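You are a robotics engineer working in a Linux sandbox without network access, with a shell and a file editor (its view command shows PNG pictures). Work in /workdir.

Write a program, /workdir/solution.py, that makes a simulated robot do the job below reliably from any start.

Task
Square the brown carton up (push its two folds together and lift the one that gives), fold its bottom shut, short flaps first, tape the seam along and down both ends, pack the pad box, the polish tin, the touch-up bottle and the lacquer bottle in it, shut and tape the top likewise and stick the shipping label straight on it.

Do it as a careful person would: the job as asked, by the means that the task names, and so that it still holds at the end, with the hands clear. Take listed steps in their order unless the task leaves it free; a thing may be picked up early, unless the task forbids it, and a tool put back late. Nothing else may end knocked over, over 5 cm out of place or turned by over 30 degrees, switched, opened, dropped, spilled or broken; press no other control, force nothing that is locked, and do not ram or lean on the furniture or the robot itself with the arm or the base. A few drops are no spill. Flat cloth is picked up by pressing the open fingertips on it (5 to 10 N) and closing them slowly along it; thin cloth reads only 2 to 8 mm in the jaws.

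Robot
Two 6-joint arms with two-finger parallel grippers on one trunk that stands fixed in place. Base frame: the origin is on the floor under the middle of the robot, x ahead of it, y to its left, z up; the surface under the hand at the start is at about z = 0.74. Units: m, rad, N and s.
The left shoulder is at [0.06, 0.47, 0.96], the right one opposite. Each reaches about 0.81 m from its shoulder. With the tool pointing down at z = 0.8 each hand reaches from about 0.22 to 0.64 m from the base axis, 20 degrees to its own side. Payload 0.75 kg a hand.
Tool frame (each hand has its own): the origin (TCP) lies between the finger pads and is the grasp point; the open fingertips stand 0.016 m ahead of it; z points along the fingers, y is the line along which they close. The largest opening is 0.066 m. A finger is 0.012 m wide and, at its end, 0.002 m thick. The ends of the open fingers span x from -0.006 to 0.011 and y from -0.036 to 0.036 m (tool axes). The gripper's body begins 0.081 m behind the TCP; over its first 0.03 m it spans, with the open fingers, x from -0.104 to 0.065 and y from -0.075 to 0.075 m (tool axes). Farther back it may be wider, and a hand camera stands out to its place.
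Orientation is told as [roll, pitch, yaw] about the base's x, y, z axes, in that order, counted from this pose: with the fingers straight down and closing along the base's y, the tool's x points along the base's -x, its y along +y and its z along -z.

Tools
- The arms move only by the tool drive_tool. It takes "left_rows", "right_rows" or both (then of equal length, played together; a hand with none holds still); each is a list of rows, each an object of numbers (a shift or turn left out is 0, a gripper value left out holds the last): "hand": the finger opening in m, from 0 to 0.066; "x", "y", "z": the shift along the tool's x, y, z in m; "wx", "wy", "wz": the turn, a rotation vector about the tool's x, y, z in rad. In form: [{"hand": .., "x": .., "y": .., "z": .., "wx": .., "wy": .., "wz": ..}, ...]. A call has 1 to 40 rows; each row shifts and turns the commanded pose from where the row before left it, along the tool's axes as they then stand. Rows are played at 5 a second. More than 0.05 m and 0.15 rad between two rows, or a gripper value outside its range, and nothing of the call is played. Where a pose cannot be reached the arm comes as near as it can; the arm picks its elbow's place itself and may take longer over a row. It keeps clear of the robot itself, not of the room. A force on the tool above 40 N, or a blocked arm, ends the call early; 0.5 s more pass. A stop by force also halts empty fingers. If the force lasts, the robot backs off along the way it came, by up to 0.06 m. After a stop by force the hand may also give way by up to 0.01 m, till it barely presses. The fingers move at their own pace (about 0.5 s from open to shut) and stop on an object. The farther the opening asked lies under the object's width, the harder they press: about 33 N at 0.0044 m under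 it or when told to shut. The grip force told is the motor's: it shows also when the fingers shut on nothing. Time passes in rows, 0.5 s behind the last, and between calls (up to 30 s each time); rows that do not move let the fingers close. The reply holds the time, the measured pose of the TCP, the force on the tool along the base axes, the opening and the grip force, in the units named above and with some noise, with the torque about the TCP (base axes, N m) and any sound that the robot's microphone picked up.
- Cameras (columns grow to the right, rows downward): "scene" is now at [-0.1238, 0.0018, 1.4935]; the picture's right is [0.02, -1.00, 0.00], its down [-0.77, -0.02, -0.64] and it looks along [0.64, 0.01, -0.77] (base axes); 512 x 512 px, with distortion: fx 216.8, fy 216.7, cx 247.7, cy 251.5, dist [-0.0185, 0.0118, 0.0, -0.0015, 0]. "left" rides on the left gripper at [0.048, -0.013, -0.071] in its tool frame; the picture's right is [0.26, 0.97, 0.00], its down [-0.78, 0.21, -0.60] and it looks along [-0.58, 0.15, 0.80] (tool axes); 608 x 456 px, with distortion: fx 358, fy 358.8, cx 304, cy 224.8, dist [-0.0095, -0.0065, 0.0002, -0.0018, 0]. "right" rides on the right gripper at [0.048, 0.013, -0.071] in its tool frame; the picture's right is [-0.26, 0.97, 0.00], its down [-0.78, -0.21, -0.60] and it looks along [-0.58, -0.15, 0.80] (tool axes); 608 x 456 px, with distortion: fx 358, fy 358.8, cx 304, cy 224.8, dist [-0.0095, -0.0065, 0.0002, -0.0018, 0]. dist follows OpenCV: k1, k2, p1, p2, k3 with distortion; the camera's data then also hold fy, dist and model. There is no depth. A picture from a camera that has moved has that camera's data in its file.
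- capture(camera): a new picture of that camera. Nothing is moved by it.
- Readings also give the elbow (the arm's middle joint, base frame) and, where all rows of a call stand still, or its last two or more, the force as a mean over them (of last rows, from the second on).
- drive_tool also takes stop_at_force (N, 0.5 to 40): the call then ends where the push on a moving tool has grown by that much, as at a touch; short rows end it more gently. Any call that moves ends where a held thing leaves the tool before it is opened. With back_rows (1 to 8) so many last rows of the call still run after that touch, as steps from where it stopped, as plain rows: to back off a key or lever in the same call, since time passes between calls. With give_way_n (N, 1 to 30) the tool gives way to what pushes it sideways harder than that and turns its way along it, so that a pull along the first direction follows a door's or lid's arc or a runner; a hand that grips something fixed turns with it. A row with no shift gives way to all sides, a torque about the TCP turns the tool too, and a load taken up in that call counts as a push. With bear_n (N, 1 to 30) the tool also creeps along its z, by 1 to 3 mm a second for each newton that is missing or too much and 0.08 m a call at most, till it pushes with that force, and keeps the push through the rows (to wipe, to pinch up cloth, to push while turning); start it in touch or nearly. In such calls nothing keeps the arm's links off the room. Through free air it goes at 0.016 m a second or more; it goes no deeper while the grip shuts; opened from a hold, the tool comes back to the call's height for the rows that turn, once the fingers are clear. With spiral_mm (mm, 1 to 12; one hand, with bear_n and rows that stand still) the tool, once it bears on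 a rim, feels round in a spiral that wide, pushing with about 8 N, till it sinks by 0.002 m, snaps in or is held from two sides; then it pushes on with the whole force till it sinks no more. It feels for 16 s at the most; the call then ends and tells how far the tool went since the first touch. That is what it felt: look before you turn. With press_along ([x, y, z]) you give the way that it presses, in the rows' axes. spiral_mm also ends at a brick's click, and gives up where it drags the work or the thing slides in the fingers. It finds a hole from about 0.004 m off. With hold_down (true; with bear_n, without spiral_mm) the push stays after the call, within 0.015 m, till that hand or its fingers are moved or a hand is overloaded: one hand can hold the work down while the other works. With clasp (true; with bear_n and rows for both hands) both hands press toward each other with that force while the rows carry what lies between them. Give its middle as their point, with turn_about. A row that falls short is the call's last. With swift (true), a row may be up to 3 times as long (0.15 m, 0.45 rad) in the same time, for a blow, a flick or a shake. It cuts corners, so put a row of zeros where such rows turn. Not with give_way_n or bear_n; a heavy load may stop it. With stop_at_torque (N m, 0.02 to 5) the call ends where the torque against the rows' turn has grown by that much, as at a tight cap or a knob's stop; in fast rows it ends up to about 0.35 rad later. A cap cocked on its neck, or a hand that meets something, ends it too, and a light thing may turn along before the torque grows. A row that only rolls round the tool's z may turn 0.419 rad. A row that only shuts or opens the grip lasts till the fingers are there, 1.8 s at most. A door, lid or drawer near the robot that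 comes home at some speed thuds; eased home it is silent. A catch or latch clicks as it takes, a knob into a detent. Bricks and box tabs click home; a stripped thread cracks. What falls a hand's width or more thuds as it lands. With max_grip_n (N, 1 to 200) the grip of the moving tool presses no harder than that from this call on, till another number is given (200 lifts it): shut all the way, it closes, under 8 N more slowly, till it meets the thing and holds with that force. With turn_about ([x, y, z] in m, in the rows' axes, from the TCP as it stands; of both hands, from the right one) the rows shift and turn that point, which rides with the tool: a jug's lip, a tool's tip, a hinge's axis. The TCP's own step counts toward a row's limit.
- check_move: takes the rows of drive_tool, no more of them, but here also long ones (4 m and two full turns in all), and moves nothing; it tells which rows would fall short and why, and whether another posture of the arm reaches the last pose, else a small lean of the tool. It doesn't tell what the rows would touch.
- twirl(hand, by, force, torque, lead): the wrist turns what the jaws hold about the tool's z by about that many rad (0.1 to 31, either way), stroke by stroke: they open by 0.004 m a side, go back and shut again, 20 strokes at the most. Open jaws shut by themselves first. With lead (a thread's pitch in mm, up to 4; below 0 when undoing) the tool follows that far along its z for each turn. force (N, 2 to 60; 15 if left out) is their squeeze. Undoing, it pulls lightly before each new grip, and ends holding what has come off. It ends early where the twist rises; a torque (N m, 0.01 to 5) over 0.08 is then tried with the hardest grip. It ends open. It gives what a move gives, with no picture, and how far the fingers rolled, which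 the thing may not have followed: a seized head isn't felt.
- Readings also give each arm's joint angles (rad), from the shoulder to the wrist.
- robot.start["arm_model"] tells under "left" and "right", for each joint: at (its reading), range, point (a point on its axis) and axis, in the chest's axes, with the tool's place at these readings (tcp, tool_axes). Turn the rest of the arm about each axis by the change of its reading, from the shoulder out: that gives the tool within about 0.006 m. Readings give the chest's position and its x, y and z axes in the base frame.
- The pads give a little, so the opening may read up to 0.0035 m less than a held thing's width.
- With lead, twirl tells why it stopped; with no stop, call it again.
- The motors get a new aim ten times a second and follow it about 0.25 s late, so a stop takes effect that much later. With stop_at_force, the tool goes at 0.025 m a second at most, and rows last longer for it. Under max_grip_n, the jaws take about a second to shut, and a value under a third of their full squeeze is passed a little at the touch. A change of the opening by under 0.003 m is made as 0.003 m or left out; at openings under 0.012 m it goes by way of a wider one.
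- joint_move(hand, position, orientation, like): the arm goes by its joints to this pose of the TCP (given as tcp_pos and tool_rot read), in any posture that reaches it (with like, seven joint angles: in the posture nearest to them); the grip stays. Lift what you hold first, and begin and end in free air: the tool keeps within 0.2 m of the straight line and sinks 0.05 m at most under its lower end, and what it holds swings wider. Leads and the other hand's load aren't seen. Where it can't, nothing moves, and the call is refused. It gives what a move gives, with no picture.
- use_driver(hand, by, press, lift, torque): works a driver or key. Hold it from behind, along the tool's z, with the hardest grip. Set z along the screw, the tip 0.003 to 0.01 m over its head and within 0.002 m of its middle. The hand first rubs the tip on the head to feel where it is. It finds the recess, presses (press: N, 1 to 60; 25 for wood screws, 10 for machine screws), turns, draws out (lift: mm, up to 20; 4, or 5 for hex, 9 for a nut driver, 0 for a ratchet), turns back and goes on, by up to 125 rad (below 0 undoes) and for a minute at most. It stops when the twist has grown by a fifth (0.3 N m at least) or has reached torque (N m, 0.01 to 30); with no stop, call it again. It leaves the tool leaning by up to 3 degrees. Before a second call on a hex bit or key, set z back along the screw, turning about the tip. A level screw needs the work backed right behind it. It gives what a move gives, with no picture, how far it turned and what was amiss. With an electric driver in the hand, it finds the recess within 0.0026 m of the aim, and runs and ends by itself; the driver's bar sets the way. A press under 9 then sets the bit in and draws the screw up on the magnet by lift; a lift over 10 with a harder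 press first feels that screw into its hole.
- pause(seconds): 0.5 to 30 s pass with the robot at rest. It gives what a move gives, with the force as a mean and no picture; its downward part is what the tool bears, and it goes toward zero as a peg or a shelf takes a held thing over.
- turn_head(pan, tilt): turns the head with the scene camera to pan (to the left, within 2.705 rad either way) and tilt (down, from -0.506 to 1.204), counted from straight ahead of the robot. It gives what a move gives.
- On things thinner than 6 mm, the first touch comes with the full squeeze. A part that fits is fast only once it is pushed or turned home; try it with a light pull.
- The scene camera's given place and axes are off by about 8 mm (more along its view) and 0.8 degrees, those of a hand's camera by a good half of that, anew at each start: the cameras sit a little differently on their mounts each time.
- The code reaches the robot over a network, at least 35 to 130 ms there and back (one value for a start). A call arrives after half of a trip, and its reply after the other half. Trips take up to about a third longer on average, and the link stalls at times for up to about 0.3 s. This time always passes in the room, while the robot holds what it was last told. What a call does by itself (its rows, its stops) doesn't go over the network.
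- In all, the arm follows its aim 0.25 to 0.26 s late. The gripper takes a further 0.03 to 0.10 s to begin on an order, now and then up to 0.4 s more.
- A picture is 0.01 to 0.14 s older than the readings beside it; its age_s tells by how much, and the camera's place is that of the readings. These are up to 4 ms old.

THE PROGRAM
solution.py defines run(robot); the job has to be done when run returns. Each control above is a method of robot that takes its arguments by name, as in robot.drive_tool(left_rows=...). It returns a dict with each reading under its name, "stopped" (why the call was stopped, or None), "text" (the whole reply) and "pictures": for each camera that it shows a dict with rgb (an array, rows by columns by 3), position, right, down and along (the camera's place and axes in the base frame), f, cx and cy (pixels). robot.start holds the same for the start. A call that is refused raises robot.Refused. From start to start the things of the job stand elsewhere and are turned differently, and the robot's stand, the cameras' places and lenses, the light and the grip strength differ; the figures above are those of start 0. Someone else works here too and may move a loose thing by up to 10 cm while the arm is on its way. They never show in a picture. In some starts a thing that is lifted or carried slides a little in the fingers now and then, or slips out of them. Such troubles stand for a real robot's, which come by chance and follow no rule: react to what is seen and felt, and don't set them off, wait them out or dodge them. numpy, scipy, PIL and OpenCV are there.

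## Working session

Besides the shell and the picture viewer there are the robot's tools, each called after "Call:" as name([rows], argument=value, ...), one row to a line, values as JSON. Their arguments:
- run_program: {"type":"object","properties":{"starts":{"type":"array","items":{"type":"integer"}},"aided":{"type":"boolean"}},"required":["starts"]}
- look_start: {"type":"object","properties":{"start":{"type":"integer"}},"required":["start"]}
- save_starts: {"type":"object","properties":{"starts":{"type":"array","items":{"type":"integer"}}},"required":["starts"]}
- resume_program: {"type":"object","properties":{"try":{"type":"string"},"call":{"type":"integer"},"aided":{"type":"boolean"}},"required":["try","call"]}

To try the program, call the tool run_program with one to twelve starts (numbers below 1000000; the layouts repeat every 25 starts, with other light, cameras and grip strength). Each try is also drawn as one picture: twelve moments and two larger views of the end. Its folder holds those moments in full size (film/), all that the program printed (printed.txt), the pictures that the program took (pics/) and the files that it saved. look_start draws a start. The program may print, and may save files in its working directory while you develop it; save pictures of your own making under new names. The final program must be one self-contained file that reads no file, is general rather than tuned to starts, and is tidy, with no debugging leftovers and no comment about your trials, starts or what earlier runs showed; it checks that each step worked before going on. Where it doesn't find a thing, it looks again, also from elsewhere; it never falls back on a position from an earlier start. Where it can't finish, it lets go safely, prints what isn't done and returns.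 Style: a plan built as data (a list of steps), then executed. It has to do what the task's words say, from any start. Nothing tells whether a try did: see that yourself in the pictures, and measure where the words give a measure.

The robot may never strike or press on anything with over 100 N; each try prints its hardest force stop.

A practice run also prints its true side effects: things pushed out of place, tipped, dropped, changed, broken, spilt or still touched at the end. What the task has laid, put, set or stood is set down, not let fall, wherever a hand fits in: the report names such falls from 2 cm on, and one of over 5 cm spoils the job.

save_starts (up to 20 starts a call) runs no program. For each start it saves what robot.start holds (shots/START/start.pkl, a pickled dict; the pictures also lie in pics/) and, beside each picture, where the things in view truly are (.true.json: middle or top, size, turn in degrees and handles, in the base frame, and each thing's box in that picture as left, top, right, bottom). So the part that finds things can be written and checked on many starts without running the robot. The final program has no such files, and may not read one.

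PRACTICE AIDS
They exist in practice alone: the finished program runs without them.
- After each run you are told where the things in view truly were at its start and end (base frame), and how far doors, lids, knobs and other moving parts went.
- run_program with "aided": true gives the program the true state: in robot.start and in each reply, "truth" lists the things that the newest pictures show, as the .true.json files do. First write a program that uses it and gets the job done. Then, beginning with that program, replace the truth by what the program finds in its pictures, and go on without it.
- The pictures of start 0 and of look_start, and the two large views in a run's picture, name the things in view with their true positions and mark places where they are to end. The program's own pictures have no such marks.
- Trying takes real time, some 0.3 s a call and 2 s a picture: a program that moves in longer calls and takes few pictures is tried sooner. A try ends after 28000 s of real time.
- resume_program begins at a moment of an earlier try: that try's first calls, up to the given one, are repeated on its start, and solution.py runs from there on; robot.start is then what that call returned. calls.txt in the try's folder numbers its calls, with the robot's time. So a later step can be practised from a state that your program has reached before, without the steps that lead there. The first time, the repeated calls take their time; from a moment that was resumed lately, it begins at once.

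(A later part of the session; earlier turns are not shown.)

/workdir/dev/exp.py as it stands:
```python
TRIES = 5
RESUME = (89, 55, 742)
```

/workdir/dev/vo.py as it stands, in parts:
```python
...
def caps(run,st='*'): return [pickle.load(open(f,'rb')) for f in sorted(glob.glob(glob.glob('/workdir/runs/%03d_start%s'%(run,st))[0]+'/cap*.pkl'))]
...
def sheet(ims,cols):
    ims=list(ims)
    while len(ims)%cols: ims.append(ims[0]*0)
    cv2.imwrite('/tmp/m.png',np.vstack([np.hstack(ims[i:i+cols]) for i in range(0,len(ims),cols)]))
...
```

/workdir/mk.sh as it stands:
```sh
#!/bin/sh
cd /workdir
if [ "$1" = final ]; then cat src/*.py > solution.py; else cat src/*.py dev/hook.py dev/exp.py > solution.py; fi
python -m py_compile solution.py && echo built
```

```bash
cd /workdir && sed -n '/## tape the top/,/## stick/p' runs/091_start55/log.txt | sed 's/f[bt]=.*t90 |/|/' | cut -c1-150 | head -60; cat dev/vo.py | head -40; grep -h '0.001,0.008' runs/089_start*/log.txt | sed 's/f[bt]=.*t90 |/|/' | cut -c1-150
```

```text
## tape the top #742 c0 t=1430
   meas #749 c2 inspect<locate tape gun sup 0.88 seen 422 (558 336 769) y1 err (5 -4 0) y-0.8 tilt 0
   meas #752 c3 confirm<take_gun tape gun sup 0.94 seen 176 (558 339 769) y1 err (5 -1 0) y-0.1 tilt 0
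   #757 c3 take_gun wait | miss (-2 2 -1) (-3 0 0) op (22 66) 
   #759 c3 take_gun wait | miss (-4 2 -5) (-3 -1 0) op (22 66) ROLLER (355 133 -46) pitch 130 roll 49 yaw 28 | mine (351 135 -51)
   fit #763 c4 measure_grasp sup 0.81 seen 136 [ 0.01  -0.064 -0.001 -0.001  0.002 -0.   ]
   #765 c4 roll -0.138,-0.03,92,0,0 | miss (-3 -1 2) (-3 -1 1) op (22 66) ROLLER (-138 -4 -27) pitch 91 roll -1 yaw 1 | mine (-140 0 -28)
   fit #767 c5 confirm_carton sup 0.88 seen 42 [-0.006  0.003 -1.591]
   fit #768 c6 measure_grasp sup 0.82 seen 137 [ 0.    -0.005 -0.004 -0.001 -0.001 -0.   ]
   #769 c6 roll -0.13,-0.043,92,0,0 | miss (0 -1 -5) (-4 -1 1) op (22 66) ROLLER (-128 -3 -45) pitch 91 roll -1 yaw 0 | mine (-128 1 -47)
   #774 c6 lay_tape 0.065,0,0,20 | miss (1 0 2) (-6 1 0) op (22 65) ROLLER (-131 0 -39) pitch 91 roll -1 yaw 1 | mine (-130 0 -42)
   #775 c6 roll -0.118,-0.043,92,0,0 | miss (-1 -2 0) (-6 1 0) op (22 65) ROLLER (-124 -1 -41) pitch 90 roll -1 yaw 2 | mine (-121 0 -43)
   > #776 heard: rip | sweep<roll
   #776 c6 roll -0.115,-0.043,92,6.1,0 | miss (10 4 1) (-6 1 0) op (22 65) ROLLER (-116 -4 -43) pitch 88 roll -1 yaw 0 | mine (-103 -3 -42)
   #777 c6 roll -0.115,-0.012,92,6.1,1 | miss (13 6 -2) (-6 1 0) op (23 65) ROLLER (-117 3 -16) pitch 87 roll -1 yaw 0 | mine (-98 0 -14)
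   > #778 heard: rip | sweep<roll
   #778 c6 roll -0.115,-0.012,92,7.01,1.15 | miss (13 7 -1) (-6 1 0) op (23 65) ROLLER (-116 3 -10) pitch 87 roll -1 yaw 0 | mine (-97 0 -8)
   > #779 heard: rip, rip | sweep<roll
   #779 c6 roll -0.115,-0.012,92,7.01,1.15 | miss (14 7 -3) (-5 2 0) op (23 65) ROLLER (-115 2 -13) pitch 87 roll -1 yaw 0 | mine (-94 0 -11)
   #780 c6 roll -0.115,-0.004,92,0,1 | miss (0 1 6) (-5 2 0) op (22 65) ROLLER (-118 1 2) pitch 90 roll -1 yaw 2 | mine (-115 -1 2)
   #781 c6 roll -0.117,0.018,92,0,1 | miss (-1 1 4) (-5 2 0) op (22 65) ROLLER (-123 2 21) pitch 90 roll -1 yaw 1 | mine (-118 0 22)
   fit #783 c7 measure_grasp sup 0.81 seen 126 [-0.01  -0.007  0.005 -0.002  0.    -0.001]
   > #784 heard: rip | sweep<roll
   #784 c7 roll -0.076,0.012,92,0,-14 | miss (1 2 -1) (-5 1 0) op (22 65) ROLLER (-80 1 12) pitch 90 roll -1 yaw 0 | mine (-77 3 10)
   #785 c7 roll -0.081,0.012,92,0,-14 | miss (-1 2 -3) (-5 1 0) op (22 65) ROLLER (-81 1 11) pitch 91 roll 0 yaw 1 | mine (-81 1 9)
   #786 c7 roll -0.088,0.012,92,0,-14 | miss (2 3 -4) (-6 1 0) op (22 65) ROLLER (-81 3 11) pitch 92 roll 0 yaw 0 | mine (-83 1 8)
   #787 c7 roll -0.089,0.012,92,0,-14 | miss (3 4 -5) (-6 1 0) op (22 65) ROLLER (-81 1 11) pitch 93 roll 0 yaw 1 | mine (-87 1 8)
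   > #788 heard: rip | sweep<roll
   #788 c7 roll -0.066,0.012,87,0,-14 | miss (-7 -1 -3) (-5 1 0) op (22 65) ROLLER (-74 5 11) pitch 87 roll 0 yaw 1 | mine (-81 3 8)
   #789 c7 lay_tape -0.03,-0.16,0.05,0 | miss (-7 0 -3) (1 1 1) op (22 66) ROLLER (-73 5 12) pitch 87 roll 0 yaw 1 | mine (-80 3 9)
   > #790 heard: rip | sweep<roll
   #790 c7 roll -0.0408,0.012,78.2,0,-14 | miss (-6 0 -3) (0 1 1) op (22 66) ROLLER (-34 1 11) pitch 78 roll 0 yaw 2 | mine (-37 0 10)
   > #791 heard: rip, rip | sweep<roll
   #791 c7 roll -0.0157,0.012,69.4,0,-13 | miss (-4 0 -2) (0 0 2) op (22 66) ROLLER (-14 0 11) pitch 69 roll 0 yaw 2 | mine (-14 -2 10)
   > #792 heard: rip | sweep<roll
   #792 c7 roll 0.0095,0.012,61.2,0,-12 | miss (-2 1 -1) (0 0 2) op (22 66) ROLLER (13 2 11) pitch 61 roll 0 yaw 2 | mine (14 -1 10)
   > #793 heard: rip | sweep<roll
   #793 c7 roll 0.0347,0.012,53.8,0,-11 | miss (-3 0 -3) (0 0 2) op (22 66) ROLLER (27 3 12) pitch 52 roll 0 yaw 2 | mine (32 1 9)
   > #794 heard: rip, rip | sweep<roll
   #794 c7 roll 0.0598,0.012,46.4,0,-10 | miss (-2 -1 -2) (-1 0 3) op (22 66) ROLLER (57 0 11) pitch 45 roll 0 yaw 2 | mine (61 -2 8)
   > #795 heard: rip | sweep<roll
   #795 c7 roll 0.085,0.012,39,0,-9 | miss (-2 0 -2) (-1 0 3) op (22 66) ROLLER (81 1 12) pitch 38 roll 0 yaw 1 | mine (86 -1 8)
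   #796 c7 lay_tape -0.05,0,0,15 | miss (-1 0 -2) (0 1 0) op (22 66) ROLLER (83 0 11) pitch 38 roll 0 yaw 1 | mine (86 -1 8)
   > #797 heard: rip | sweep<roll
   #797 c7 roll 0.121,-0.011,35,0,-1 | miss (3 4 3) (0 1 0) op (22 66) ROLLER (126 -1 -9) pitch 35 roll 0 yaw 1 | mine (127 -2 -10)
   > #798 heard: rip | sweep<roll
   #798 c7 roll 0.115,-0.011,35,-6.5,-1 | miss (-6 -9 -1) (0 1 0) op (24 66) ROLLER (116 0 -26) pitch 40 roll 0 yaw 3 | mine (103 0 -11)
   > #799 heard: rip | sweep<roll
   #799 c7 roll 0.115,-0.04,35,-6.5,-1 | miss (-7 -9 5) (0 1 0) op (24 66) ROLLER (116 1 -52) pitch 40 roll 0 yaw 3 | mine (103 0 -36)
   > #800 heard: snap | sweep<roll
   #800 c7 roll 0.135,0.03,58,0,0 | miss (-1 1 1) (0 1 0) op (24 66) ROLLER (154 -1 24) pitch 63 roll 0 yaw 2 | mine (134 0 31)
   #801 c7 lay_tape -0.03,-0.16,0.05,0 | miss (-1 1 3) (0 -1 0) op (24 66) ROLLER (154 -1 26) pitch 63 roll 0 yaw 2 | mine (135 0 33)
   fit #813 c10 attempt sup 0.87 seen 572 [ -0.      0.      1.777  91.172 106.507  85.19   84.957  86.551]
   LOOK #813 c10 (354 -3 842) y45.0 [ 91 107  85  85  87] | true fb=90 ft=90 kt=90 lt=90 lw=88 rt=90 mid(351 -1 792) c(403 -51 792) y-135 t90
## stick the label on #817 c12 t=1585
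# offline vision harness: exec after src
import glob,pickle,sys,time,os
for f in sorted(glob.glob('/workdir/src/*.py')): exec(compile(open(f).read(),f,'exec'))
np.set_printoptions(suppress=True,linewidth=200,precision=4)
def caps(run,st='*'): return [pickle.load(open(f,'rb')) for f in sorted(glob.glob(glob.glob('/workdir/runs/%03d_start%s'%(run,st))[0]+'/cap*.pkl'))]
def startof(n): return pickle.load(open('/workdir/shots/%d/start.pkl'%n,'rb'))
class R_: pass
def eyes_for(n):
    r=R_(); r.start=startof(n); return Eyes(Body(r))
def view(e,d):
    e.body.reply=d['rep']; v=View(e,d['cam'],d['pic']); v.rgb=d['pic']['rgb']; v.truth={x['name'].replace('brown carton','c').replace(' ','_'):x for x in d.get('truth') or []}; v.tag=d.get('tag'); return v
def shot(n):
    e=eyes_for(n); s=e.body.reply; import json
    t=json.load(open(glob.glob('/workdir/shots/%d/pics/*scene.true.json'%n)[0]))
    return e,view(e,dict(rep=s,cam='scene',pic=s['pictures']['scene'],truth=t if isinstance(t,list) else t['things']))
def zoom(v,p,r=60,size=300,draw=None,img=None):
    u=v.project(np.array([p],float))[0]; k=size/(2*r); M=np.array([[k,0,size/2-k*u[0]],[0,k,size/2-k*u[1]]])
    im=cv2.warpAffine(np.ascontiguousarray(v.rgb[:,:,::-1]) if img is None else img,M,(size,size),flags=cv2.INTER_CUBIC)
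    if im.ndim==2: im=cv2.cvtColor((im*255).clip(0,255).astype(np.uint8),cv2.COLOR_GRAY2BGR)
    for pts,col in draw or []:
        for q in pts: cv2.circle(im,tuple(int(x) for x in np.round((M@np.r_[q,1])*8)),8,col,-1,cv2.LINE_AA,3)
    return im
def sheet(ims,cols):
    ims=list(ims)
    while len(ims)%cols: ims.append(ims[0]*0)
    cv2.imwrite('/tmp/m.png',np.vstack([np.hstack(ims[i:i+cols]) for i in range(0,len(ims),cols)]))
def true_flat(vs):
    t={}
    for v in vs: t.update(v.truth)
    a,c=(vec(*t[k]['centre']) for k in ('c_back_bottom_flap','c_back_top_flap')); yaw=azimuth_of(c-a)
    y2=t['c_inside']['yaw']+90; yaw=y2+np.clip(wrap(yaw-y2),-.5,.5)
    ps=[vec(*t[k]['centre'])+heading(yaw+90)*d for k,d in (('c_back_wall',.1399),('c_left_wall',-.030),('c',0),('c_back_top_flap',.1399),('c_back_bottom_flap',.1399)) if k in t]
    p=np.mean(ps,0); return level(p[0],p[1],TABLE,yaw)
def outl(v,shape,r=2):
    o=Outline(v,shape,v.frame,4); c=corners_of(shape); u=v.project(o.points(c)); vis=np.isfinite(v.sample(o.colours,u[:,None])[:,0]); o.match(v,u,r); m=v.project(o.points(c)); return [(u[vis],(0,0,255)),(m-o.normals*o.errors(v,c,v.frame)[:,None],(0,255,0))]
def whole(v,draw,sc=.5):
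    im=np.ascontiguousarray(v.rgb[:,:,::-1]).copy(); im[v.hidden]=im[v.hidden]//2+np.array([60,0,0],np.uint8)
    for pts,col in draw:
        for q in pts: cv2.circle(im,tuple(int(x) for x in np.round(q*8)),12,col,-1,cv2.LINE_AA,3)
    if v.camera=='scene': im=cv2.resize(im[130:358,96:400],(608,456))
   #1079 c274 lay_label 0.001,0.008,35,0 | miss (-1 -2 0) (-1 2 0) op (0 66) 
   #856 c225 lay_label 0.001,0.008,35,0 | miss (1 -1 3) (0 0 2) op (0 66) 
   #933 c238 lay_label 0.001,0.008,35,0 | miss (-2 -4 4) (0 2 2) op (0 66) 
   #840 c227 lay_label 0.001,0.008,35,0 | miss (0 -1 0) (1 1 1) op (0 66) 
   #923 c241 lay_label 0.001,0.008,35,0 | miss (0 0 2) (2 -1 0) op (0 66) 
   #870 c227 lay_label 0.001,0.008,35,0 | miss (0 -1 1) (0 1 0) op (0 66) 
   #810 c218 lay_label 0.001,0.008,35,0 | miss (0 -1 0) (-1 0 1) op (0 66) 
   #874 c235 lay_label 0.001,0.008,35,0 | miss (0 -1 0) (-1 0 2) op (0 66) 
   #858 c225 lay_label 0.001,0.008,35,0 | miss (0 -1 4) (-1 -1 2) op (0 66) 
   #860 c221 lay_label 0.001,0.008,35,0 | miss (-2 -1 2) (-1 2 2) op (0 66) 
   #902 c233 lay_label 0.001,0.008,35,0 ft=90 kt=90 lt=90 lw=88 rt=90 mid(368 -71 792) | miss (-1 -2 2) (0 0 3) op (0 66) 
   #832 c223 lay_label 0.001,0.008,35,0 | miss (0 -2 1) (1 -1 0) op (0 66) 
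```

```bash
cd /workdir && export OMP_NUM_THREADS=1 OPENBLAS_NUM_THREADS=1; grep -n "LABEL_LENGTH" src/c_things.py | head -3; cat > /tmp/v.py <<'EOF'
exec(open('/workdir/dev/vo.py').read())
cs=caps(90,68)
ims=[]
for i in (18,20,22,26):
    d=cs[i]; im=np.ascontiguousarray(d['pic']['rgb'][:,:,::-1]); ims.append(im)
    print(i,d['cam'],d['n'],d['rep']['left_ft_force'],d['rep']['left_joint angles'])
sheet(ims,2)
EOF
python3 /tmp/v.py
```

```text
4:LABEL_LENGTH, LABEL_WIDTH, LABEL_HEIGHT = 0.09, 0.076, 0.815
50:    return [cuboid('paper', (-LABEL_LENGTH / 2, LABEL_LENGTH / 2), (-LABEL_WIDTH / 2, LABEL_WIDTH / 2), (0,))]
18 right 862 [2.4, -2.9, 4.1] [0.895, 0.976, 0.0, 0.691, 0.756, 1.086, 0.576]
20 right 868 [3.3, -4.6, 1.4] [0.871, 0.942, 0.0, 0.908, 0.873, 0.96, 0.363]
22 right 872 [2.4, -3.8, -0.7] [0.869, 0.942, 0.0, 0.909, 0.873, 0.96, 0.363]
26 right 882 [3.5, -1.1, 0.1] [0.204, -0.38, 0.0, 1.955, -0.033, 1.606, 0.22]
```

View /tmp/m.png

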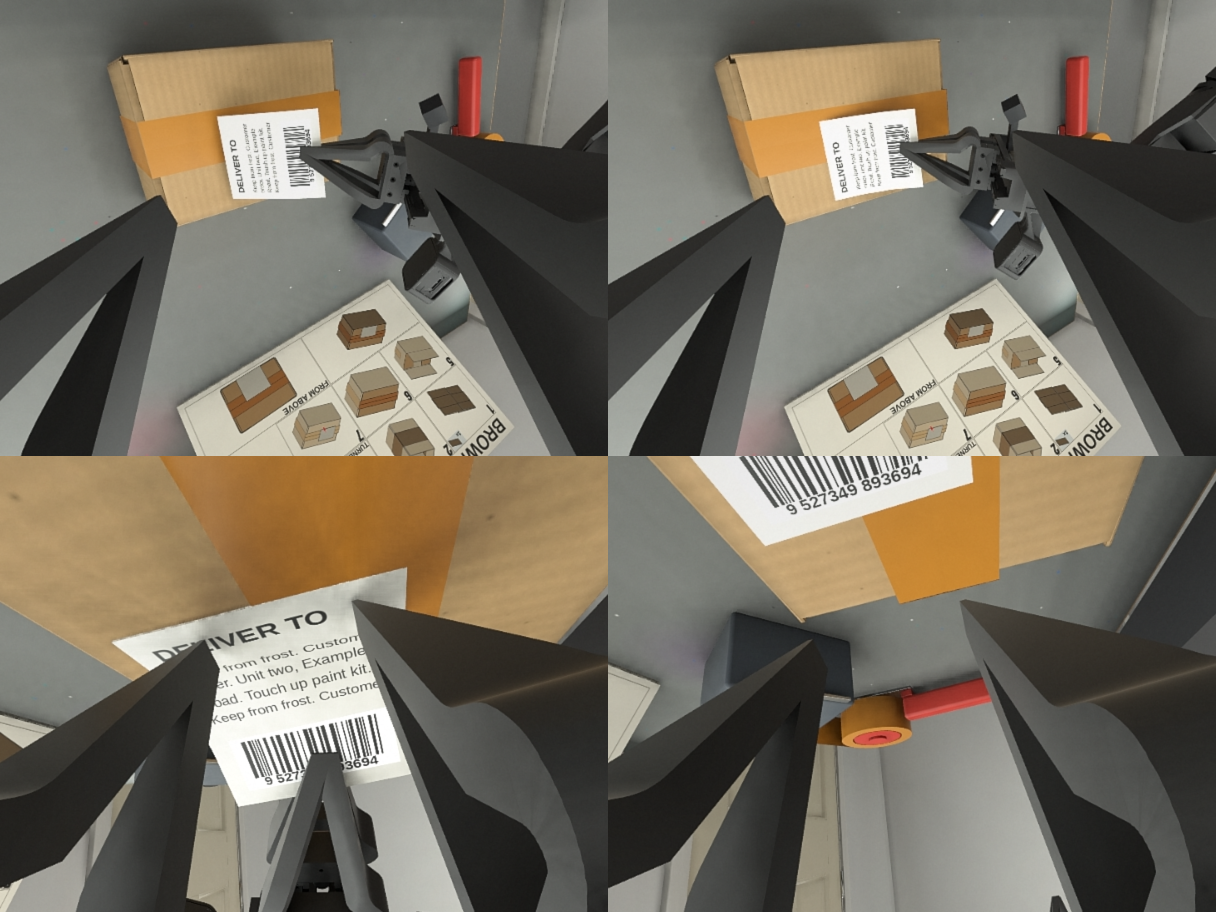

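```bash
cd /workdir && export OMP_NUM_THREADS=1 OPENBLAS_NUM_THREADS=1; timeout 570 python3 dev/sim.py | cut -c1-200; python3 dev/lint.py
```

```text
 0 t=1403 cpu=16 tou:r9 pol:r9 pad:r19 lac:r39 pinch25/0  | 
 1 t=1412 cpu=15 pol:r9 tou:r9 lac:r9 pad:r54 pinch25/0  | 
 2 t=1404 cpu=15 pol:r9 lac:r9 pad:r19 tou:r29 pinch25/0  | 
 3 t=1510 cpu=15 pol:r29 tou:l19 tou:r19 pad:l12 pad:r29 lac:l39 lac:r19 pinch25/0  | 2set_goods_/l/label=2
 4 t=1439 cpu=15 pol:r9 lac:r9 tou:r19 pad:l48 pad:r19 pinch25/0  | 
 5 t=1436 cpu=16 lac:r9 pol:r9 pad:r39 tou:l9 tou:r9 pinch25/0  | 
 6 t=1400 cpu=15 pol:r9 tou:r9 lac:r9 pad:r30 pinch25/0  | 
 7 t=1435 cpu=15 pol:r9 tou:r9 pad:r18 lac:l29 lac:r9 pinch25/0  | 
 8 t=1429 cpu=15 pad:r39 tou:r9 pol:r29 lac:l48 lac:r9 pinch25/0  | 
 9 t=1400 cpu=15 pad:r0 lac:r9 pol:r9 tou:r19 pinch25/0  | 9turn_box_o/l/tape g=2
10 t=1440 cpu=16 pad:r7 tou:r9 lac:r9 pol:l19 pol:r9 pinch25/0  | 2set_goods_/l/label=3
11 t=1408 cpu=15 tou:r9 lac:r9 pol:r19 pad:r30 pinch25/0  | 9turn_box_o/l/tape g=2
12 t=1385 cpu=14 pol:r9 lac:r9 tou:r9 pad:r19 pinch25/0  | 
13 t=1461 cpu=15 pad:r0 pol:r9 lac:r19 tou:l9 tou:r19 pinch25/0  | 
14 t=1398 cpu=15 lac:r9 pad:r0 tou:r9 pol:r9 pinch25/0  | 9turn_box_o/l/tape g=2
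15 t=1414 cpu=15 lac:r9 pol:r19 pad:r29 tou:r39 pinch25/0  | 
16 t=1438 cpu=16 pad:r0 tou:r29 lac:r39 pol:l39 pol:r19 pinch25/0  | 2set_goods_/l/label=3
17 t=1472 cpu=16 pol:r9 tou:r9 pad:l30 pad:r0 lac:l9 lac:r9 pinch25/0  | 
18 t=1386 cpu=16 pad:r0 tou:r9 lac:r9 pol:r9 pinch25/-12  | 
19 t=1437 cpu=14 pol:r9 pad:r19 lac:r19 tou:l9 tou:r9 pinch25/0  | 
20 t=1417 cpu=15 pol:r9 lac:r9 pad:r9 tou:r29 pinch25/0  | 
21 t=1416 cpu=15 pad:r0 pol:r9 tou:r9 lac:r54 pinch25/0  | 
22 t=1407 cpu=13 tou:r9 pad:r0 lac:r19 pol:r29 pinch25/0  | 9turn_box_o/l/tape g=2
23 t=1439 cpu=14 tou:r9 pad:r0 lac:r9 pol:l9 pol:r9 pinch25/0  | 
24 t=1429 cpu=14 pad:r0 tou:r9 lac:r9 pol:l19 pol:r9 pinch25/0  | 
unused [] [] set()
twice set()
long [] trailing [] lines 2579
```

```bash
cd /workdir && cat src/c_things.py src/d_flat.py
```

```text
# ---------------------------------------------------------------- what the things look like

LENGTH, WIDTH, HEIGHT, FLAP, CARD = 0.2, 0.14, 0.101, 0.07, 0.003
LABEL_LENGTH, LABEL_WIDTH, LABEL_HEIGHT = 0.09, 0.076, 0.815


def carton_shape(opened, upper=(0, 0, 0, 0), lower=0):
    """The carton about the middle of its upper rim, with x along its long walls.

    Its corners stand at the angle `opened`. The upper flaps, from the one at +x round to the one at -y, are folded in
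    by the angles `upper`, and all lower flaps by `lower`.
    """
    long_wall, end_wall = vec(LENGTH, 0, 0), heading(opened) * WIDTH
    corners = [(x * long_wall + y * end_wall) / 2 for x, y in ((1, -1), (1, 1), (-1, 1), (-1, -1), (1, -1))]
    shape = []
    for first, second, angle, drop in zip(corners, corners[1:], upper, (CARD, 0, CARD, 0)):
        along, width = unit(second - first), norm(second - first)
        wall = Frame(first, np.c_[along, np.cross(UP, along), UP])
        shape += placed(wall, [cuboid('card', (-0.001, width + 0.001), (-CARD, 0), (drop - HEIGHT, -drop))])
        for z, tilt, reach in ((-drop, -angle, 0.0715), (drop - HEIGHT, lower, -0.0715)):
            hinge = wall * Frame(UP * z, turn_about((1, 0, 0), tilt))
            shape += placed(hinge, [cuboid('card', (0.0025, width - 0.0025), (-CARD, 0), (0, reach))])
    return shape


def lying_shape(opened):
    """The carton on its side, about the middle of the wall that it lies on; y points to the left fold."""
    middle = vec(0, -WIDTH / 2 * cos(opened), CARD + WIDTH / 2 * sin(opened))
    axes = np.array([[0, 0, -1], [-1, 0, 0], [0, 1, 0]])
    return placed(Frame(middle - vec(HEIGHT / 2, 0, 0), axes), carton_shape(opened))


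def bottle_shape(colour):
    return [drum(colour, ((0, 0.0135), (0.002, 0.0148), (0.0105, 0.0148))),
            drum('dark', ((0.0105, 0.0148), (0.0315, 0.0148))),
            drum(colour, ((0.0315, 0.0148), (0.05, 0.0148), (0.057, 0.0112))),
            drum('dark', ((0.057, 0.0108), (0.073, 0.0108)))]


def gun_shape():
    """About the roller, with x away from the handle, y toward the roll and z up as the gun lies."""
    handle = [(x, 0.0316 + y, z) for x in (-0.2945, -0.165) for wide, high in ((0.011, 0.0118), (0.0073, 0.0155))
              for y in (-wide, wide) for z in (-high, high)]
    return [Part('red', np.array(handle)), drum('amber', ((-0.024, 0.0546), (0.024, 0.0546)), *ROLL[:2]),
            drum('red', ((0.0235, 0.0378),), *ROLL[:2])]


def label_shape():
    """About its middle, with x along its length, from the end that stands over the feeder's edge."""
    return [cuboid('paper', (-LABEL_LENGTH / 2, LABEL_LENGTH / 2), (-LABEL_WIDTH / 2, LABEL_WIDTH / 2), (0,))]


# A thing shows as a patch of `colour` and `size` at `spot`. Its frame lies at the height `z`, turned by one of `turns`,
# and it takes up `spans`. A good's frame lies in the middle of its underside.
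Thing = namedtuple('Thing', 'name shape colour spot size z turns spans')


def upright(name, shape, colour, length, width, height):
    turns = range(0, 180, 10 if length > width else 180)
    return Thing(name, shape, colour, UP * 0.6 * height, (length + width) / 2, TABLE, turns,
                 [((-length / 2, length / 2), (-width / 2, width / 2), (0, height))])


def is_round(thing):
    return len(thing.turns) == 1


ROLL = vec(-0.1047, 0.0597, 0.024)
SLITS = [cuboid('dark', (way * 0.056, way * 0.114), (-0.0427, -0.0373), (0.0113,)) for way in (-1, 1)]
PEEL_BAR = [cuboid('paper', (-0.021, -0.014), (-0.05, 0.05), (0,))]
FLAT = Thing('carton', lying_shape(2) + SLITS, 'card', vec(0, -0.07, 0.01), 0.25, TABLE, range(-60, 61, 5), None)
GUN = Thing('tape gun', gun_shape(), 'red', ROLL, 0.07, TABLE + 0.029, range(-60, 61, 5),
            [((-0.185, 0.013), (-0.013, 0.114), (-0.029, 0.029)), ((-0.296, -0.16), (0.02, 0.043), (-0.029, 0.016))])
LABEL = Thing('label', label_shape() + PEEL_BAR, 'paper', ZERO, 0.08, LABEL_HEIGHT, range(-70, 71, 7),
              [((-0.02, 0.101), (-0.06, 0.06), (TABLE - LABEL_HEIGHT, 0)), ((-0.045, 0), (-0.038, 0.038), (-0.003, 0))])
PAD_BOX = upright('pad box', [cuboid('yellow', (-0.035, 0.035), (-0.021, 0.021), (0, 0.028))], 'yellow',
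                  0.07, 0.042, 0.028)
TIN = upright('polish tin', [drum('teal', ((0, 0.0258), (0.0255, 0.0258)))], 'teal', 0.052, 0.052, 0.026)
TOUCH_UP = upright('touch-up bottle', bottle_shape('red'), 'red', 0.03, 0.03, 0.074)
LACQUER = upright('lacquer bottle', bottle_shape('white'), 'white', 0.03, 0.03, 0.074)
GOODS = (PAD_BOX, TIN, TOUCH_UP, LACQUER)
BOTTLES = (TOUCH_UP, LACQUER)
TOPPLED = Frame(vec(-0.037, 0, 0.0148), turn_about((0, 1, 0), 90))      # a bottle's frame as it lies on its side
FLAT_HEIGHT = 0.012


# ---------------------------------------------------------------- finding things

class Job:
    """The robot, and what it knows of the things on the table."""

    def __init__(self, robot):
        self.body = Body(robot)
        self.eyes = Eyes(self.body)
        self.attempt = 0                # how often the step in hand has been tried before
        self.places = {}                # name: the frame in which a loose thing was last seen or set down
        self.sure = set()               # the names of those that are taken to be there still
        self.held = {}                  # side: the thing in that hand, and the tool in the thing's frame
        self.gun_home = None            # where the tape gun is to go back to
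        self.pinch = None               # the pitch and skew with which the label is held
        self.table_errors = dict.fromkeys(SIDES, 0.0)       # how much too high each hand finds the table beside it
        self.carton = None              # the carton's frame
        self.shape = None               # its shape as last seen
        self.stands = False
        self.opened = 2                 # the angle of its corners
        self.flaps = vec(0, 0, 0, 0)    # how far its upper flaps are folded in
        self.lower = 0                  # and its lower ones

    def note(self, thing, frame):
        self.places[thing.name] = frame
        self.sure.add(thing.name)
        self.body.things[thing.name] = [block(frame, *span) for span in thing.spans]

    def note_backdrop(self, x):
        """Nothing is known of what stands beyond the things of the job, so the arms keep out of there."""
        foot = Frame(vec(x, 0, TABLE), turn_about((0, 1, 0), 22))
        self.body.things['backdrop'] = [block(foot, (0, 0.3), (-1, 1), (0, 0.3))]

    def is_on_carton(self, point):
        """Whether a good at this place stands on the carton while that is still flat."""
        ball = vec(*point[:2], TABLE, 0.001)
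        return self.opened == 2 and gaps_to_blocks(ball[None], self.body.things['carton']).min() < 0

    def footing(self, thing, point):
        """A level frame at this place, at the height that the thing has there."""
        return level(*point[:2], thing.z + FLAT_HEIGHT * (thing in GOODS and self.is_on_carton(point)), 0)


def hunt(job, thing, views):
    """The places where the views may show a thing, the likeliest first.

    Round things are tried all over the table, the others round the patches of their colour, and so are fallen bottles.
    """
    def is_free(point, margin):
        return (0.2 < point[0] < 0.8 and -0.95 < point[1] < 0.8
                and not (taken and gaps_to_blocks(np.r_[point, margin][None], taken).min() < 0))

    def patches(colour, size, height, count):
        each_view = ([p for p in blobs(view, colour, size, thing.z + height) if is_free(p, 0)] for view in views)
        return [p for some in each_view for p in some[:count]]

    def tried(rest, seeds, radius, turns):
        shape, step = placed(rest, thing.shape), 0.002 + 0.03 * thing.size
        results = (seek(views, shape, job.footing(thing, seed), radius, step, turns) for seed in seeds)
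        return [(score, frame * rest) for score, frame in results]

    passable = {thing.name, 'backdrop', 'unknown'}
    if job.opened == 2 and thing.name in job.places:
        passable.add('carton')
    taken = [b for name, blocks in job.body.things.items() if name not in passable for b in blocks]
    if is_round(thing):
        seeds = itertools.product(np.arange(0.23, 0.8, 0.06), np.arange(-0.93, 0.76, 0.06))
        options = tried(BASE, seeds, 0.032, thing.turns)
    else:
        seeds = patches(thing.colour, thing.size, thing.spot[2], 4)
        options = tried(Frame(-thing.spot * (1, 1, 0), np.eye(3)), seeds, 0.012 + 0.3 * thing.size, thing.turns)
    if thing in BOTTLES and thing.name in job.places:
        seeds = [p for colour in (thing.colour, 'dark') for p in patches(colour, 0.02, TOPPLED.p[2], 6)]
        options += tried(TOPPLED, seeds, 0.036, range(0, 360, 12))
    found = []
    for score, frame in sorted(options, key=lambda option: -option[0]):
        spot = frame.at(*thing.spot)
        if score > 0.2 and is_free(spot, 0.008) and all(norm(spot - f.at(*thing.spot)) > 0.028 for f in found):
            found.append(frame)
    return found


def measure(thing, views, guess, radius, turns=(0,)):
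    """A thing's place at a guess or within `radius` of it, if the views bear it out; else None."""
    def fitted(near):
        result = fit(views, lambda v: (placed(near.moved(v[:3], v[3]), shape), frames_of(views)),
                     np.zeros(4), (0.006, 0.006, 0.002, 8 if has_yaw else 0.01), (0.006, 0.003, 0.002))
        x, y, _, angle = result.values
        return result.support * (result.seen > 25), near.moved((x, y, 0), angle) * centring

    centring, has_yaw = Frame(-thing.spot, np.eye(3)), not (is_round(thing) and guess.is_upright)
    shape, centre = placed(centring, thing.shape), guess * centring.inverse
    _, best = seek(views, shape, centre, radius, max(radius / 12, 0.002), turns if has_yaw else (0,))
    support, frame = max(fitted(centre), fitted(best), key=lambda option: option[0])
    return frame if support > 0.45 else None


def views_of(job, spot, distance):
    """Two pictures of a place, from either side, by the hand that is nearer to it."""
    side = 'left' if spot[1] > 0 else 'right'
    outward = unit((spot - SHOULDER[side]) * (1, 1, 0))
    if abs(job.body.arms[OTHER[side]].way.p[1] - spot[1]) < 0.3:
        job.body.rest(OTHER[side])
    return [job.eyes.peer(side, spot, yawed(angle) @ outward * 0.7 - UP, distance) for angle in (-35, 35)]


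def inspect(job, thing, guess):
    """Looks at a supposed place from near by; returns the thing's place, or None."""
    views = views_of(job, guess.at(*thing.spot), 0.2 + thing.size)
    if thing in GOODS and guess.is_upright:
        return measure(thing, views, job.footing(thing, guess.p), 0.035, thing.turns)
    return measure(thing, views, guess, 0.035, range(-21, 22, 3))


def overviews(job):
    """Ever new pictures of the table, from the head and from both hands."""
    eyes = job.eyes
    for x, y in ((0.53, 0.14), (0.45, 0.6), (0.4, 0.3)):
        job.body.rest(*SIDES)
        views = [eyes.snap('scene')]
        eyes.go({side: eyes.near_stance(side, vec(x, -y * sign, TABLE), vec(x - 0.05, 0.3 * sign, -1), 0.45)
                 for side, sign in INWARD.items()})
        yield views + [eyes.snap(side) for side in SIDES]


def guesses(job, thing):
    if last := job.places.get(thing.name):
        yield last
        yield from hunt(job, thing, views_of(job, last.at(*thing.spot), 0.38))[:2]
    for views in overviews(job):
        yield from hunt(job, thing, views)[:3]


def locate(job, thing):
    """Makes sure of where a thing is: first where it was last, then wherever something like it shows; else None."""
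    job.sure.discard(thing.name)
    for guess in guesses(job, thing):
        if frame := inspect(job, thing, guess):
            job.note(thing, frame)
            return frame
    return None


def find(job, thing):
    frame = locate(job, thing)
    require(frame, f'the {thing.name} is not to be seen')
    return frame


def is_near(frame, goal, distance, angle):
    return norm((frame.p - goal.p)[:2]) < distance and math.degrees(norm(turn_between(frame.R, goal.R))) < angle


def confirm(job, thing, side):
    """A last look from the hand that is about to take a thing, or has just left it."""
    job.sure.discard(thing.name)
    last = job.places[thing.name]
    frame = measure(thing, [job.eyes.snap(side)], last, 0.04, range(-18, 19, 6))
    require(frame and is_near(frame, last, 0.012, 10), f'the {thing.name} is not where it was')
    job.note(thing, frame)
    return frame


def forget_held(job, side):
    """Takes a hand to be empty; what it held may lie anywhere under it."""
    thing, hold = job.held.pop(side)
    job.body.arms[side].load = EMPTY
    if thing in GOODS:
        job.places[thing.name] = job.footing(thing, (job.body.tool(side) * hold.inverse).p)
    if thing is not LABEL:
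        job.note(thing, job.places[thing.name])
    job.sure.discard(thing.name)


def watch(job, target):
    """Pictures of the carton from the head and from both hands."""
    eyes = job.eyes
    eyes.go({side: eyes.near_stance(side, target, vec(0.35, 0.7 * INWARD[side], -1), 0.36) for side in SIDES})
    return [eyes.snap(camera) for camera in ('scene', *SIDES)]


def look_at_carton(job, shape_for, guesses, spread):
    """Measures the carton's place and the numbers that `shape_for` takes, which it returns.

    It goes by the first of the guesses at them, and tries the others and a wider search only where that fails.
    """
    def attempt(values, radius, turns):
        _, near = seek(views, shape_for(*values), frame, radius, max(radius / 12, 0.004), turns)
        result = fit(views, lambda v: (placed(near * level(*v[:2], 0, v[2]), shape_for(*v[3:])), frames_of(views)),
                     (0, 0, 0, *values), (0.01, 0.01, 6, *spread), (0.025, 0.015, 0.008, 0.004, 0.003))
        return result, near * level(*result.values[:2], 0, result.values[2])

    frame, guess = job.carton, guesses[0]
    for _ in range(3):
        views = watch(job, frame.place(corners_of(shape_for(*guess)).mean(0)))
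        fits = [attempt(guess, 0.02, range(-12, 13, 4))]
        if fits[0][0].support < 0.77:
            fits += [attempt(other, 0.13, range(-48, 49, 6)) for other in guesses]
        best, found = max(fits, key=lambda option: (option[0].support - 0.45) * option[0].seen)
        moved, frame, guess = norm(found.p - frame.p), found, best.values[3:]
        if best.support > 0.55 and moved < 0.04:
            job.carton, job.shape = frame, shape_for(*guess)
            return guess
    raise Failure('the carton is not as it should be')


def confirm_carton(job, *sides):
    """Makes sure, by the head's camera and those of these hands, that the carton has stayed where it was."""
    views = [job.eyes.snap(camera) for camera in ('scene', *sides) if camera not in job.held]
    result = fit(views, lambda v: (placed(job.carton * level(*v[:2], 0, v[2]), job.shape), frames_of(views)),
                 ZERO, (0.01, 0.01, 5), (0.015, 0.008, 0.004))
    require(result.support > 0.35 and norm(result.values * (1, 1, 0.002)) < 0.012, 'the carton has been moved')


def approach_carton(job, pose, *runs, sides=SIDES):
    """Brings the hands to where these runs of keys begin."""
    job.body.approach(sides, pose, *runs)
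    confirm_carton(job, *sides)


# A place for the carton. It gives way to the right, by up to `give`, till the ball `elbow_room` in its frame is free.
Site = namedtuple('Site', 'frame elbow_room give')


def place_at(job, site):
    others = job.body.things.get(GUN.name, []) + job.body.things[LABEL.name]
    for shift in np.arange(0, site.give, 0.005):
        frame = Frame(site.frame.p - (0, shift, 0), site.frame.R)
        if gaps_to_blocks(np.r_[frame.at(*site.elbow_room[:3]), site.elbow_room[3]][None], others).min() > 0:
            break
    return frame


def find_flat(job):
    for pan, tilt in ((0, 0.9), (0.5, 0.9), (-0.5, 0.9), (0, 0.6)):
        job.body.order('turn_head', pan=pan, tilt=tilt)
        view = job.eyes.snap('scene')
        for guess in hunt(job, FLAT, [view])[:1]:
            return view, guess
    raise Failure('the carton is not to be seen')


def calibrate(job):
    """Finds the flat carton, and learns from it how far the arms' and the cameras' readings are off."""
    body, eyes = job.body, job.eyes
    body.things['unknown'] = [block(BASE, (0.1, 1), (-1, 1), (TABLE, TABLE + 0.08))]
    body.rest(*SIDES)
    view, guess = find_flat(job)
    job.note_backdrop(guess.p[0] + 0.34)
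    views = [view]
    for side in SIDES:
        views += eyes.circle(side, guess.at(*FLAT.spot), 12)
        body.rest(side)
    frame, support = eyes.calibrate(views, FLAT.shape, guess)
    require(support > 0.7, 'the pictures of the flat carton do not agree')
    job.carton, job.shape = frame, FLAT.shape
    note_lying(job)


def is_calibrated(job):
    return job.carton is not None


def survey(job):
    """Finds all other things: roughly from afar, so that the arms keep clear of them, and then from near by."""
    views = next(overviews(job))
    for thing in (GUN, LABEL, *GOODS):
        for guess in hunt(job, thing, views)[:1]:
            job.note(thing, guess)
    job.sure.clear()
    job.note_backdrop(0.8)
    for thing in (LABEL, GUN, *sorted(GOODS, key=lambda g: -job.places.get(g.name, BASE).p[1])):
        job.note_backdrop(max([job.places.get(LABEL.name, job.carton).p[0] + 0.12]
                              + [job.places[g.name].p[0] + 0.045 for g in GOODS if g.name in job.places]))
        find(job, thing)
    del job.body.things['unknown']


def has_surveyed(job):
    return 'unknown' not in job.body.things


# ---------------------------------------------------------------- the flat carton
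# Its frame lies on the table under the middle of its lowest wall, with x along the folds and y toward the left fold.

SQUARING_SITE = Site(level(0.36, -0.04, TABLE, 0), (0.05, 0.24, 0.03, 0.06), 0.06)
CRACKING_HEIGHTS = -0.0012, -0.0025, 0.0003       # of the right fingertip over the fold's hinge, to be tried in turn


def note_lying(job):
    shift = WIDTH * cos(job.opened)
    job.body.things['carton'] = [block(job.carton, (-HEIGHT / 2 - FLAP, HEIGHT / 2 + FLAP),
                                       (-LENGTH / 2 - max(shift, 0) - CARD, LENGTH / 2 - min(shift, 0) + CARD),
                                       (0, WIDTH * sin(job.opened) + 2 * CARD))]


def look_at_lying(job):
    job.opened, = look_at_carton(job, lying_shape, [[job.opened], [2], [14], [30], [50], [70], [90]], [12])
    job.opened = job.opened if job.opened > 6 else 2
    note_lying(job)


def drag_pose(start):
    """The open fingertips on top of the flat carton; they turn along with it."""
    def pose(side, x, y, yaw, height, push):
        flat = level(x, y, TABLE, yaw)
        spot = flat.at(0.02, 0.025, 0.008 + height) if side == 'left' else flat.at(0, -0.17, 0.011 + height)
        toward = INWARD[side] * heading(90 + yaw - 0.7 * max(start.yaw, 0))
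        return fingertips_at(spot, leaning(toward, 20), TIP_FRONT, WIDE, -UP * push)
    return pose


def drag_carton(job, distance, angle):
    """Draws the lying carton, pressed flat, to where both hands can work on it."""
    goal = place_at(job, SQUARING_SITE)
    for _ in range(3):
        if is_near(job.carton, goal, distance, angle):
            return
        here, there = (vec(*frame.p[:2], frame.yaw) for frame in (job.carton, goal))
        there[:2] += unit((there - here)[:2]) * 0.008       # the hands lag
        high = 0.04 + WIDTH * sin(job.opened)
        keys = [(*here, high, 0), (*here, 0.01, 0), (*here, 0, 0), (*here, 0, 7),
                (*there, 0, 7), (*there, 0, 0), (*there, 0.01, 0), (*there, high, 0)]
        pose = drag_pose(job.carton)
        approach_carton(job, pose, keys)
        job.body.sweep(SIDES, pose, keys)
        job.carton = goal
        note_lying(job)
        look_at_lying(job)
    require(is_near(job.carton, goal, 2 * distance, 2 * angle), 'the carton does not come along')


def left_stop(flat, lift, angle, gap, push, down):
    """The left hand's open fingertips on the table, along the left fold; the hand leans away as the wall rises."""
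    lean, inward = np.interp(angle, (35, 70, 91), (10, 45, 53)), -flat.R[:, 1]
    point = flat.at(0, LENGTH / 2 + CARD + gap, lift + 0.012 * sin(lean))
    return fingertips_at(point, leaning(inward, lean), TIP_BACK, WIDE, inward * push - UP * down)


def right_hook(flat, lift, angle, outside, tilt, opening, push, down):
    """The right hand's outer fingertip, at `outside` and `lift` from the right fold's hinge."""
    R = flat.R @ turn_about((1, 0, 0), tilt) @ HAND_DOWN
    point = flat.at(0, -LENGTH / 2 - WIDTH * cos(angle) - outside, CARD + WIDTH * sin(angle) + lift)
    return fingertips_at(point + R[:, 1] * opening / 2, R, opening=opening, force=flat.R[:, 1] * push - UP * down)


def cracking_pose(flat, errors, height):
    """The hands either side of the flat carton, the right fingertip at `height` over the hinge.

    The carton is opened by `angle`. The hands stand off by `gap` and `rise`, and push with `share` of their force.
    """
    def pose(side, angle, gap, rise, share):
        push, lift = share * np.interp(angle, (2, 10, 20, 35), (22, 22, 16, 11)), rise + errors[side]
        if side == 'left':
            return left_stop(flat, lift, angle, gap, push, 2 * min(push, 4))
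        return right_hook(flat, lift + height, angle, gap + CARD, 22, 0.05, push, share * min(angle / 8, 1.5))
    return pose


def opening_pose(flat, errors):
    """The right hand's outer finger hooked under the lifted fold; near square, its inner one bears on the top wall."""
    def pose(side, angle, gap, rise, share):
        def by_angle(*values):
            return np.interp(angle, (10, 20, 45, 65, 80, 90, 105, 120, 135), values)

        push, lift = share * by_angle(12, 10, 6, 4.5, 3, 2, 1, 0, 0), rise + errors[side]
        if side == 'left':
            return left_stop(flat, lift, angle, gap, push, 0.7 * push)
        outside, tilt = by_angle(2, 2, 2.4, 2, 2, 3, 5.5, 8.5, 11) / 1000, by_angle(22, 20, 16, 13, 11, 11, 11, 11, 11)
        opening, down = 0.048 + outside, share * by_angle(0, 1, 1.5, 3, 13, 16, 15, 9, 5)
        return right_hook(flat, lift + CARD - opening * sin(11), angle, gap + outside, tilt, opening, push, down)
    return pose


def feel_table(job, pose):
    """Sets both hands' fingertips on the table beside the folds, to learn how high each hand finds it."""
    def lowered(side, height):
        way = pose(side, 2, 0.015, 0, 0)
        tips = way.p + [(x, y * way.opening / 2, TIP) for x in (TIP_BACK, TIP_FRONT) for y in (-1, 1)] @ way.R.T
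        return raised(way, TABLE + height - tips[:, 2].min())

    body = job.body
    body.sweep(SIDES, lowered, [(0.01,), (-0.004,)], step=0.003)
    job.table_errors.update({side: body.miss(side)[2] - 0.004 for side in SIDES})
    body.sweep(SIDES, lowered, [(-0.004,), (0.008,)], step=0.003)


def come_to_folds(job, pose, angle, last):
    body = job.body
    approach_carton(job, pose, [(angle, 0.015, 0.06, 0), (angle, 0, 0, 0), (last, 0, 0, 0)])
    body.sweep(SIDES, pose, [(angle, 0.015, 0.06, 0), (angle, 0.015, 0.012, 0)])
    body.settle(*SIDES)


def push_folds(body, pose, angle):
    for gap in (0.012, 0):
        body.glide({side: pose(side, angle, gap, 0.002 * (side == 'left'), 0) for side in SIDES}, step=0.003)
    body.sweep(SIDES, pose, [(angle, 0, 0, 0), (angle, 0, 0, 0.1), (angle, 0, 0, 1)])


def crack_carton(job, height):
    """Pushes the folds together hard and lifts the right one a little, so that it stays off the table."""
    body, pose = job.body, cracking_pose(job.carton, job.table_errors, height)
    come_to_folds(job, pose, 2, 32)
    feel_table(job, pose)
    push_folds(body, pose, 2)
    body.sweep(SIDES, pose, [(2, 0, 0, 1), (10, 0, 0, 1)], step=0.003)
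    body.sweep(SIDES, pose, [(10, 0, 0, 1), (32, 0, 0, 1)], step=0.006)
    body.wait(5)
    away = [(32, 0, 0, 1), (20, 0, 0, 0.3), (9, 0.001, 0, 0), (9, 0.02, 0.008, 0), (9, 0.02, 0.06, 0)]
    body.sweep(SIDES, pose, away, step=0.007)
    job.opened = 14
    note_lying(job)


def open_carton(job):
    """Lifts the right fold over and holds it beyond square, so that the carton springs back to square."""
    body, errors, angle = job.body, dict(job.table_errors), job.opened
    pose, upright = opening_pose(job.carton, errors), (91, 0, 0, 1)
    come_to_folds(job, pose, angle, 91)
    push_folds(body, pose, angle)
    body.sweep(SIDES, pose, [(angle, 0, 0, 1), upright], step=0.006)
    errors['right'] += np.clip(body.miss('right')[2], -0.004, 0.004)        # so that it bears as hard as it is meant to
    body.sweep(['right'], pose, [upright, upright])
    body.wait(3)
    body.sweep(['left'], pose, [upright, (91, 0, 0, 0), (91, 0.012, 0.002, 0), (91, 0.014, 0.003, 0)], step=0.004)
    aside = [(91, 0.014, 0.003, 0), (91, 0.02, 0.03, 0), (91, 0.05, 0.075, 0), (91, 0.12, 0.1, 0)]
    body.sweep(['left'], pose, aside, step=0.015)
    body.sweep(['right'], pose, [upright, (135, 0, 0, 1)], step=0.007)
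    body.wait(25)
    away = [(135, 0, 0, 1), (105, 0, 0, 0.6), (92, 0, 0.002, 0), (85, 0.008, 0.02, 0), (85, 0.03, 0.06, 0)]
    body.sweep(['right'], pose, away, step=0.007)
    job.opened = 90
    note_lying(job)


def square_carton(job):
    if job.opened < 60:
        drag_carton(job, *((0.028, 9) if job.attempt else (0.014, 5)))
    if job.opened == 2:
        crack_carton(job, CRACKING_HEIGHTS[job.attempt % len(CRACKING_HEIGHTS)])
        look_at_lying(job)
        require(job.opened > 2, 'the fold does not give')
    open_carton(job)


def is_square(job):
    look(job)
    return job.opened > 78


def stand_carton_up(job):
    """Rolls the squared carton onto its top flaps."""
    start = job.carton * level(0, -WIDTH / 2 * cos(job.opened), 0, 90)
    x, y, _ = place_at(job, SQUARING_SITE).p
    end = x + 0.027, y, 0.86, 90, 100
    roll_box(job, (*start.p[:2], 0.84, start.yaw, 10), end, 0.93)
    job.carton, job.stands = level(x + 0.004, y, TABLE + HEIGHT + FLAP + 0.0005, 90), True
    set_box_down(job, end, 0.93)


def is_standing(job):
    look(job)
    return job.stands
```

```bash
cd /workdir && rm -rf src_092 && cp -r src src_092 && ./mk.sh final && python3 -c "import ast;ast.parse(open('solution.py').read())" && wc solution.py && grep -n "open(\|pickle\|truth\|import " solution.py
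```

```text
built
  2578  14832 120505 solution.py
5:import itertools
6:import math
7:from collections import namedtuple
8:from functools import partial
10:import cv2
11:import numpy as np
12:from scipy.optimize import least_squares
13:from scipy.spatial.transform import Rotation
```

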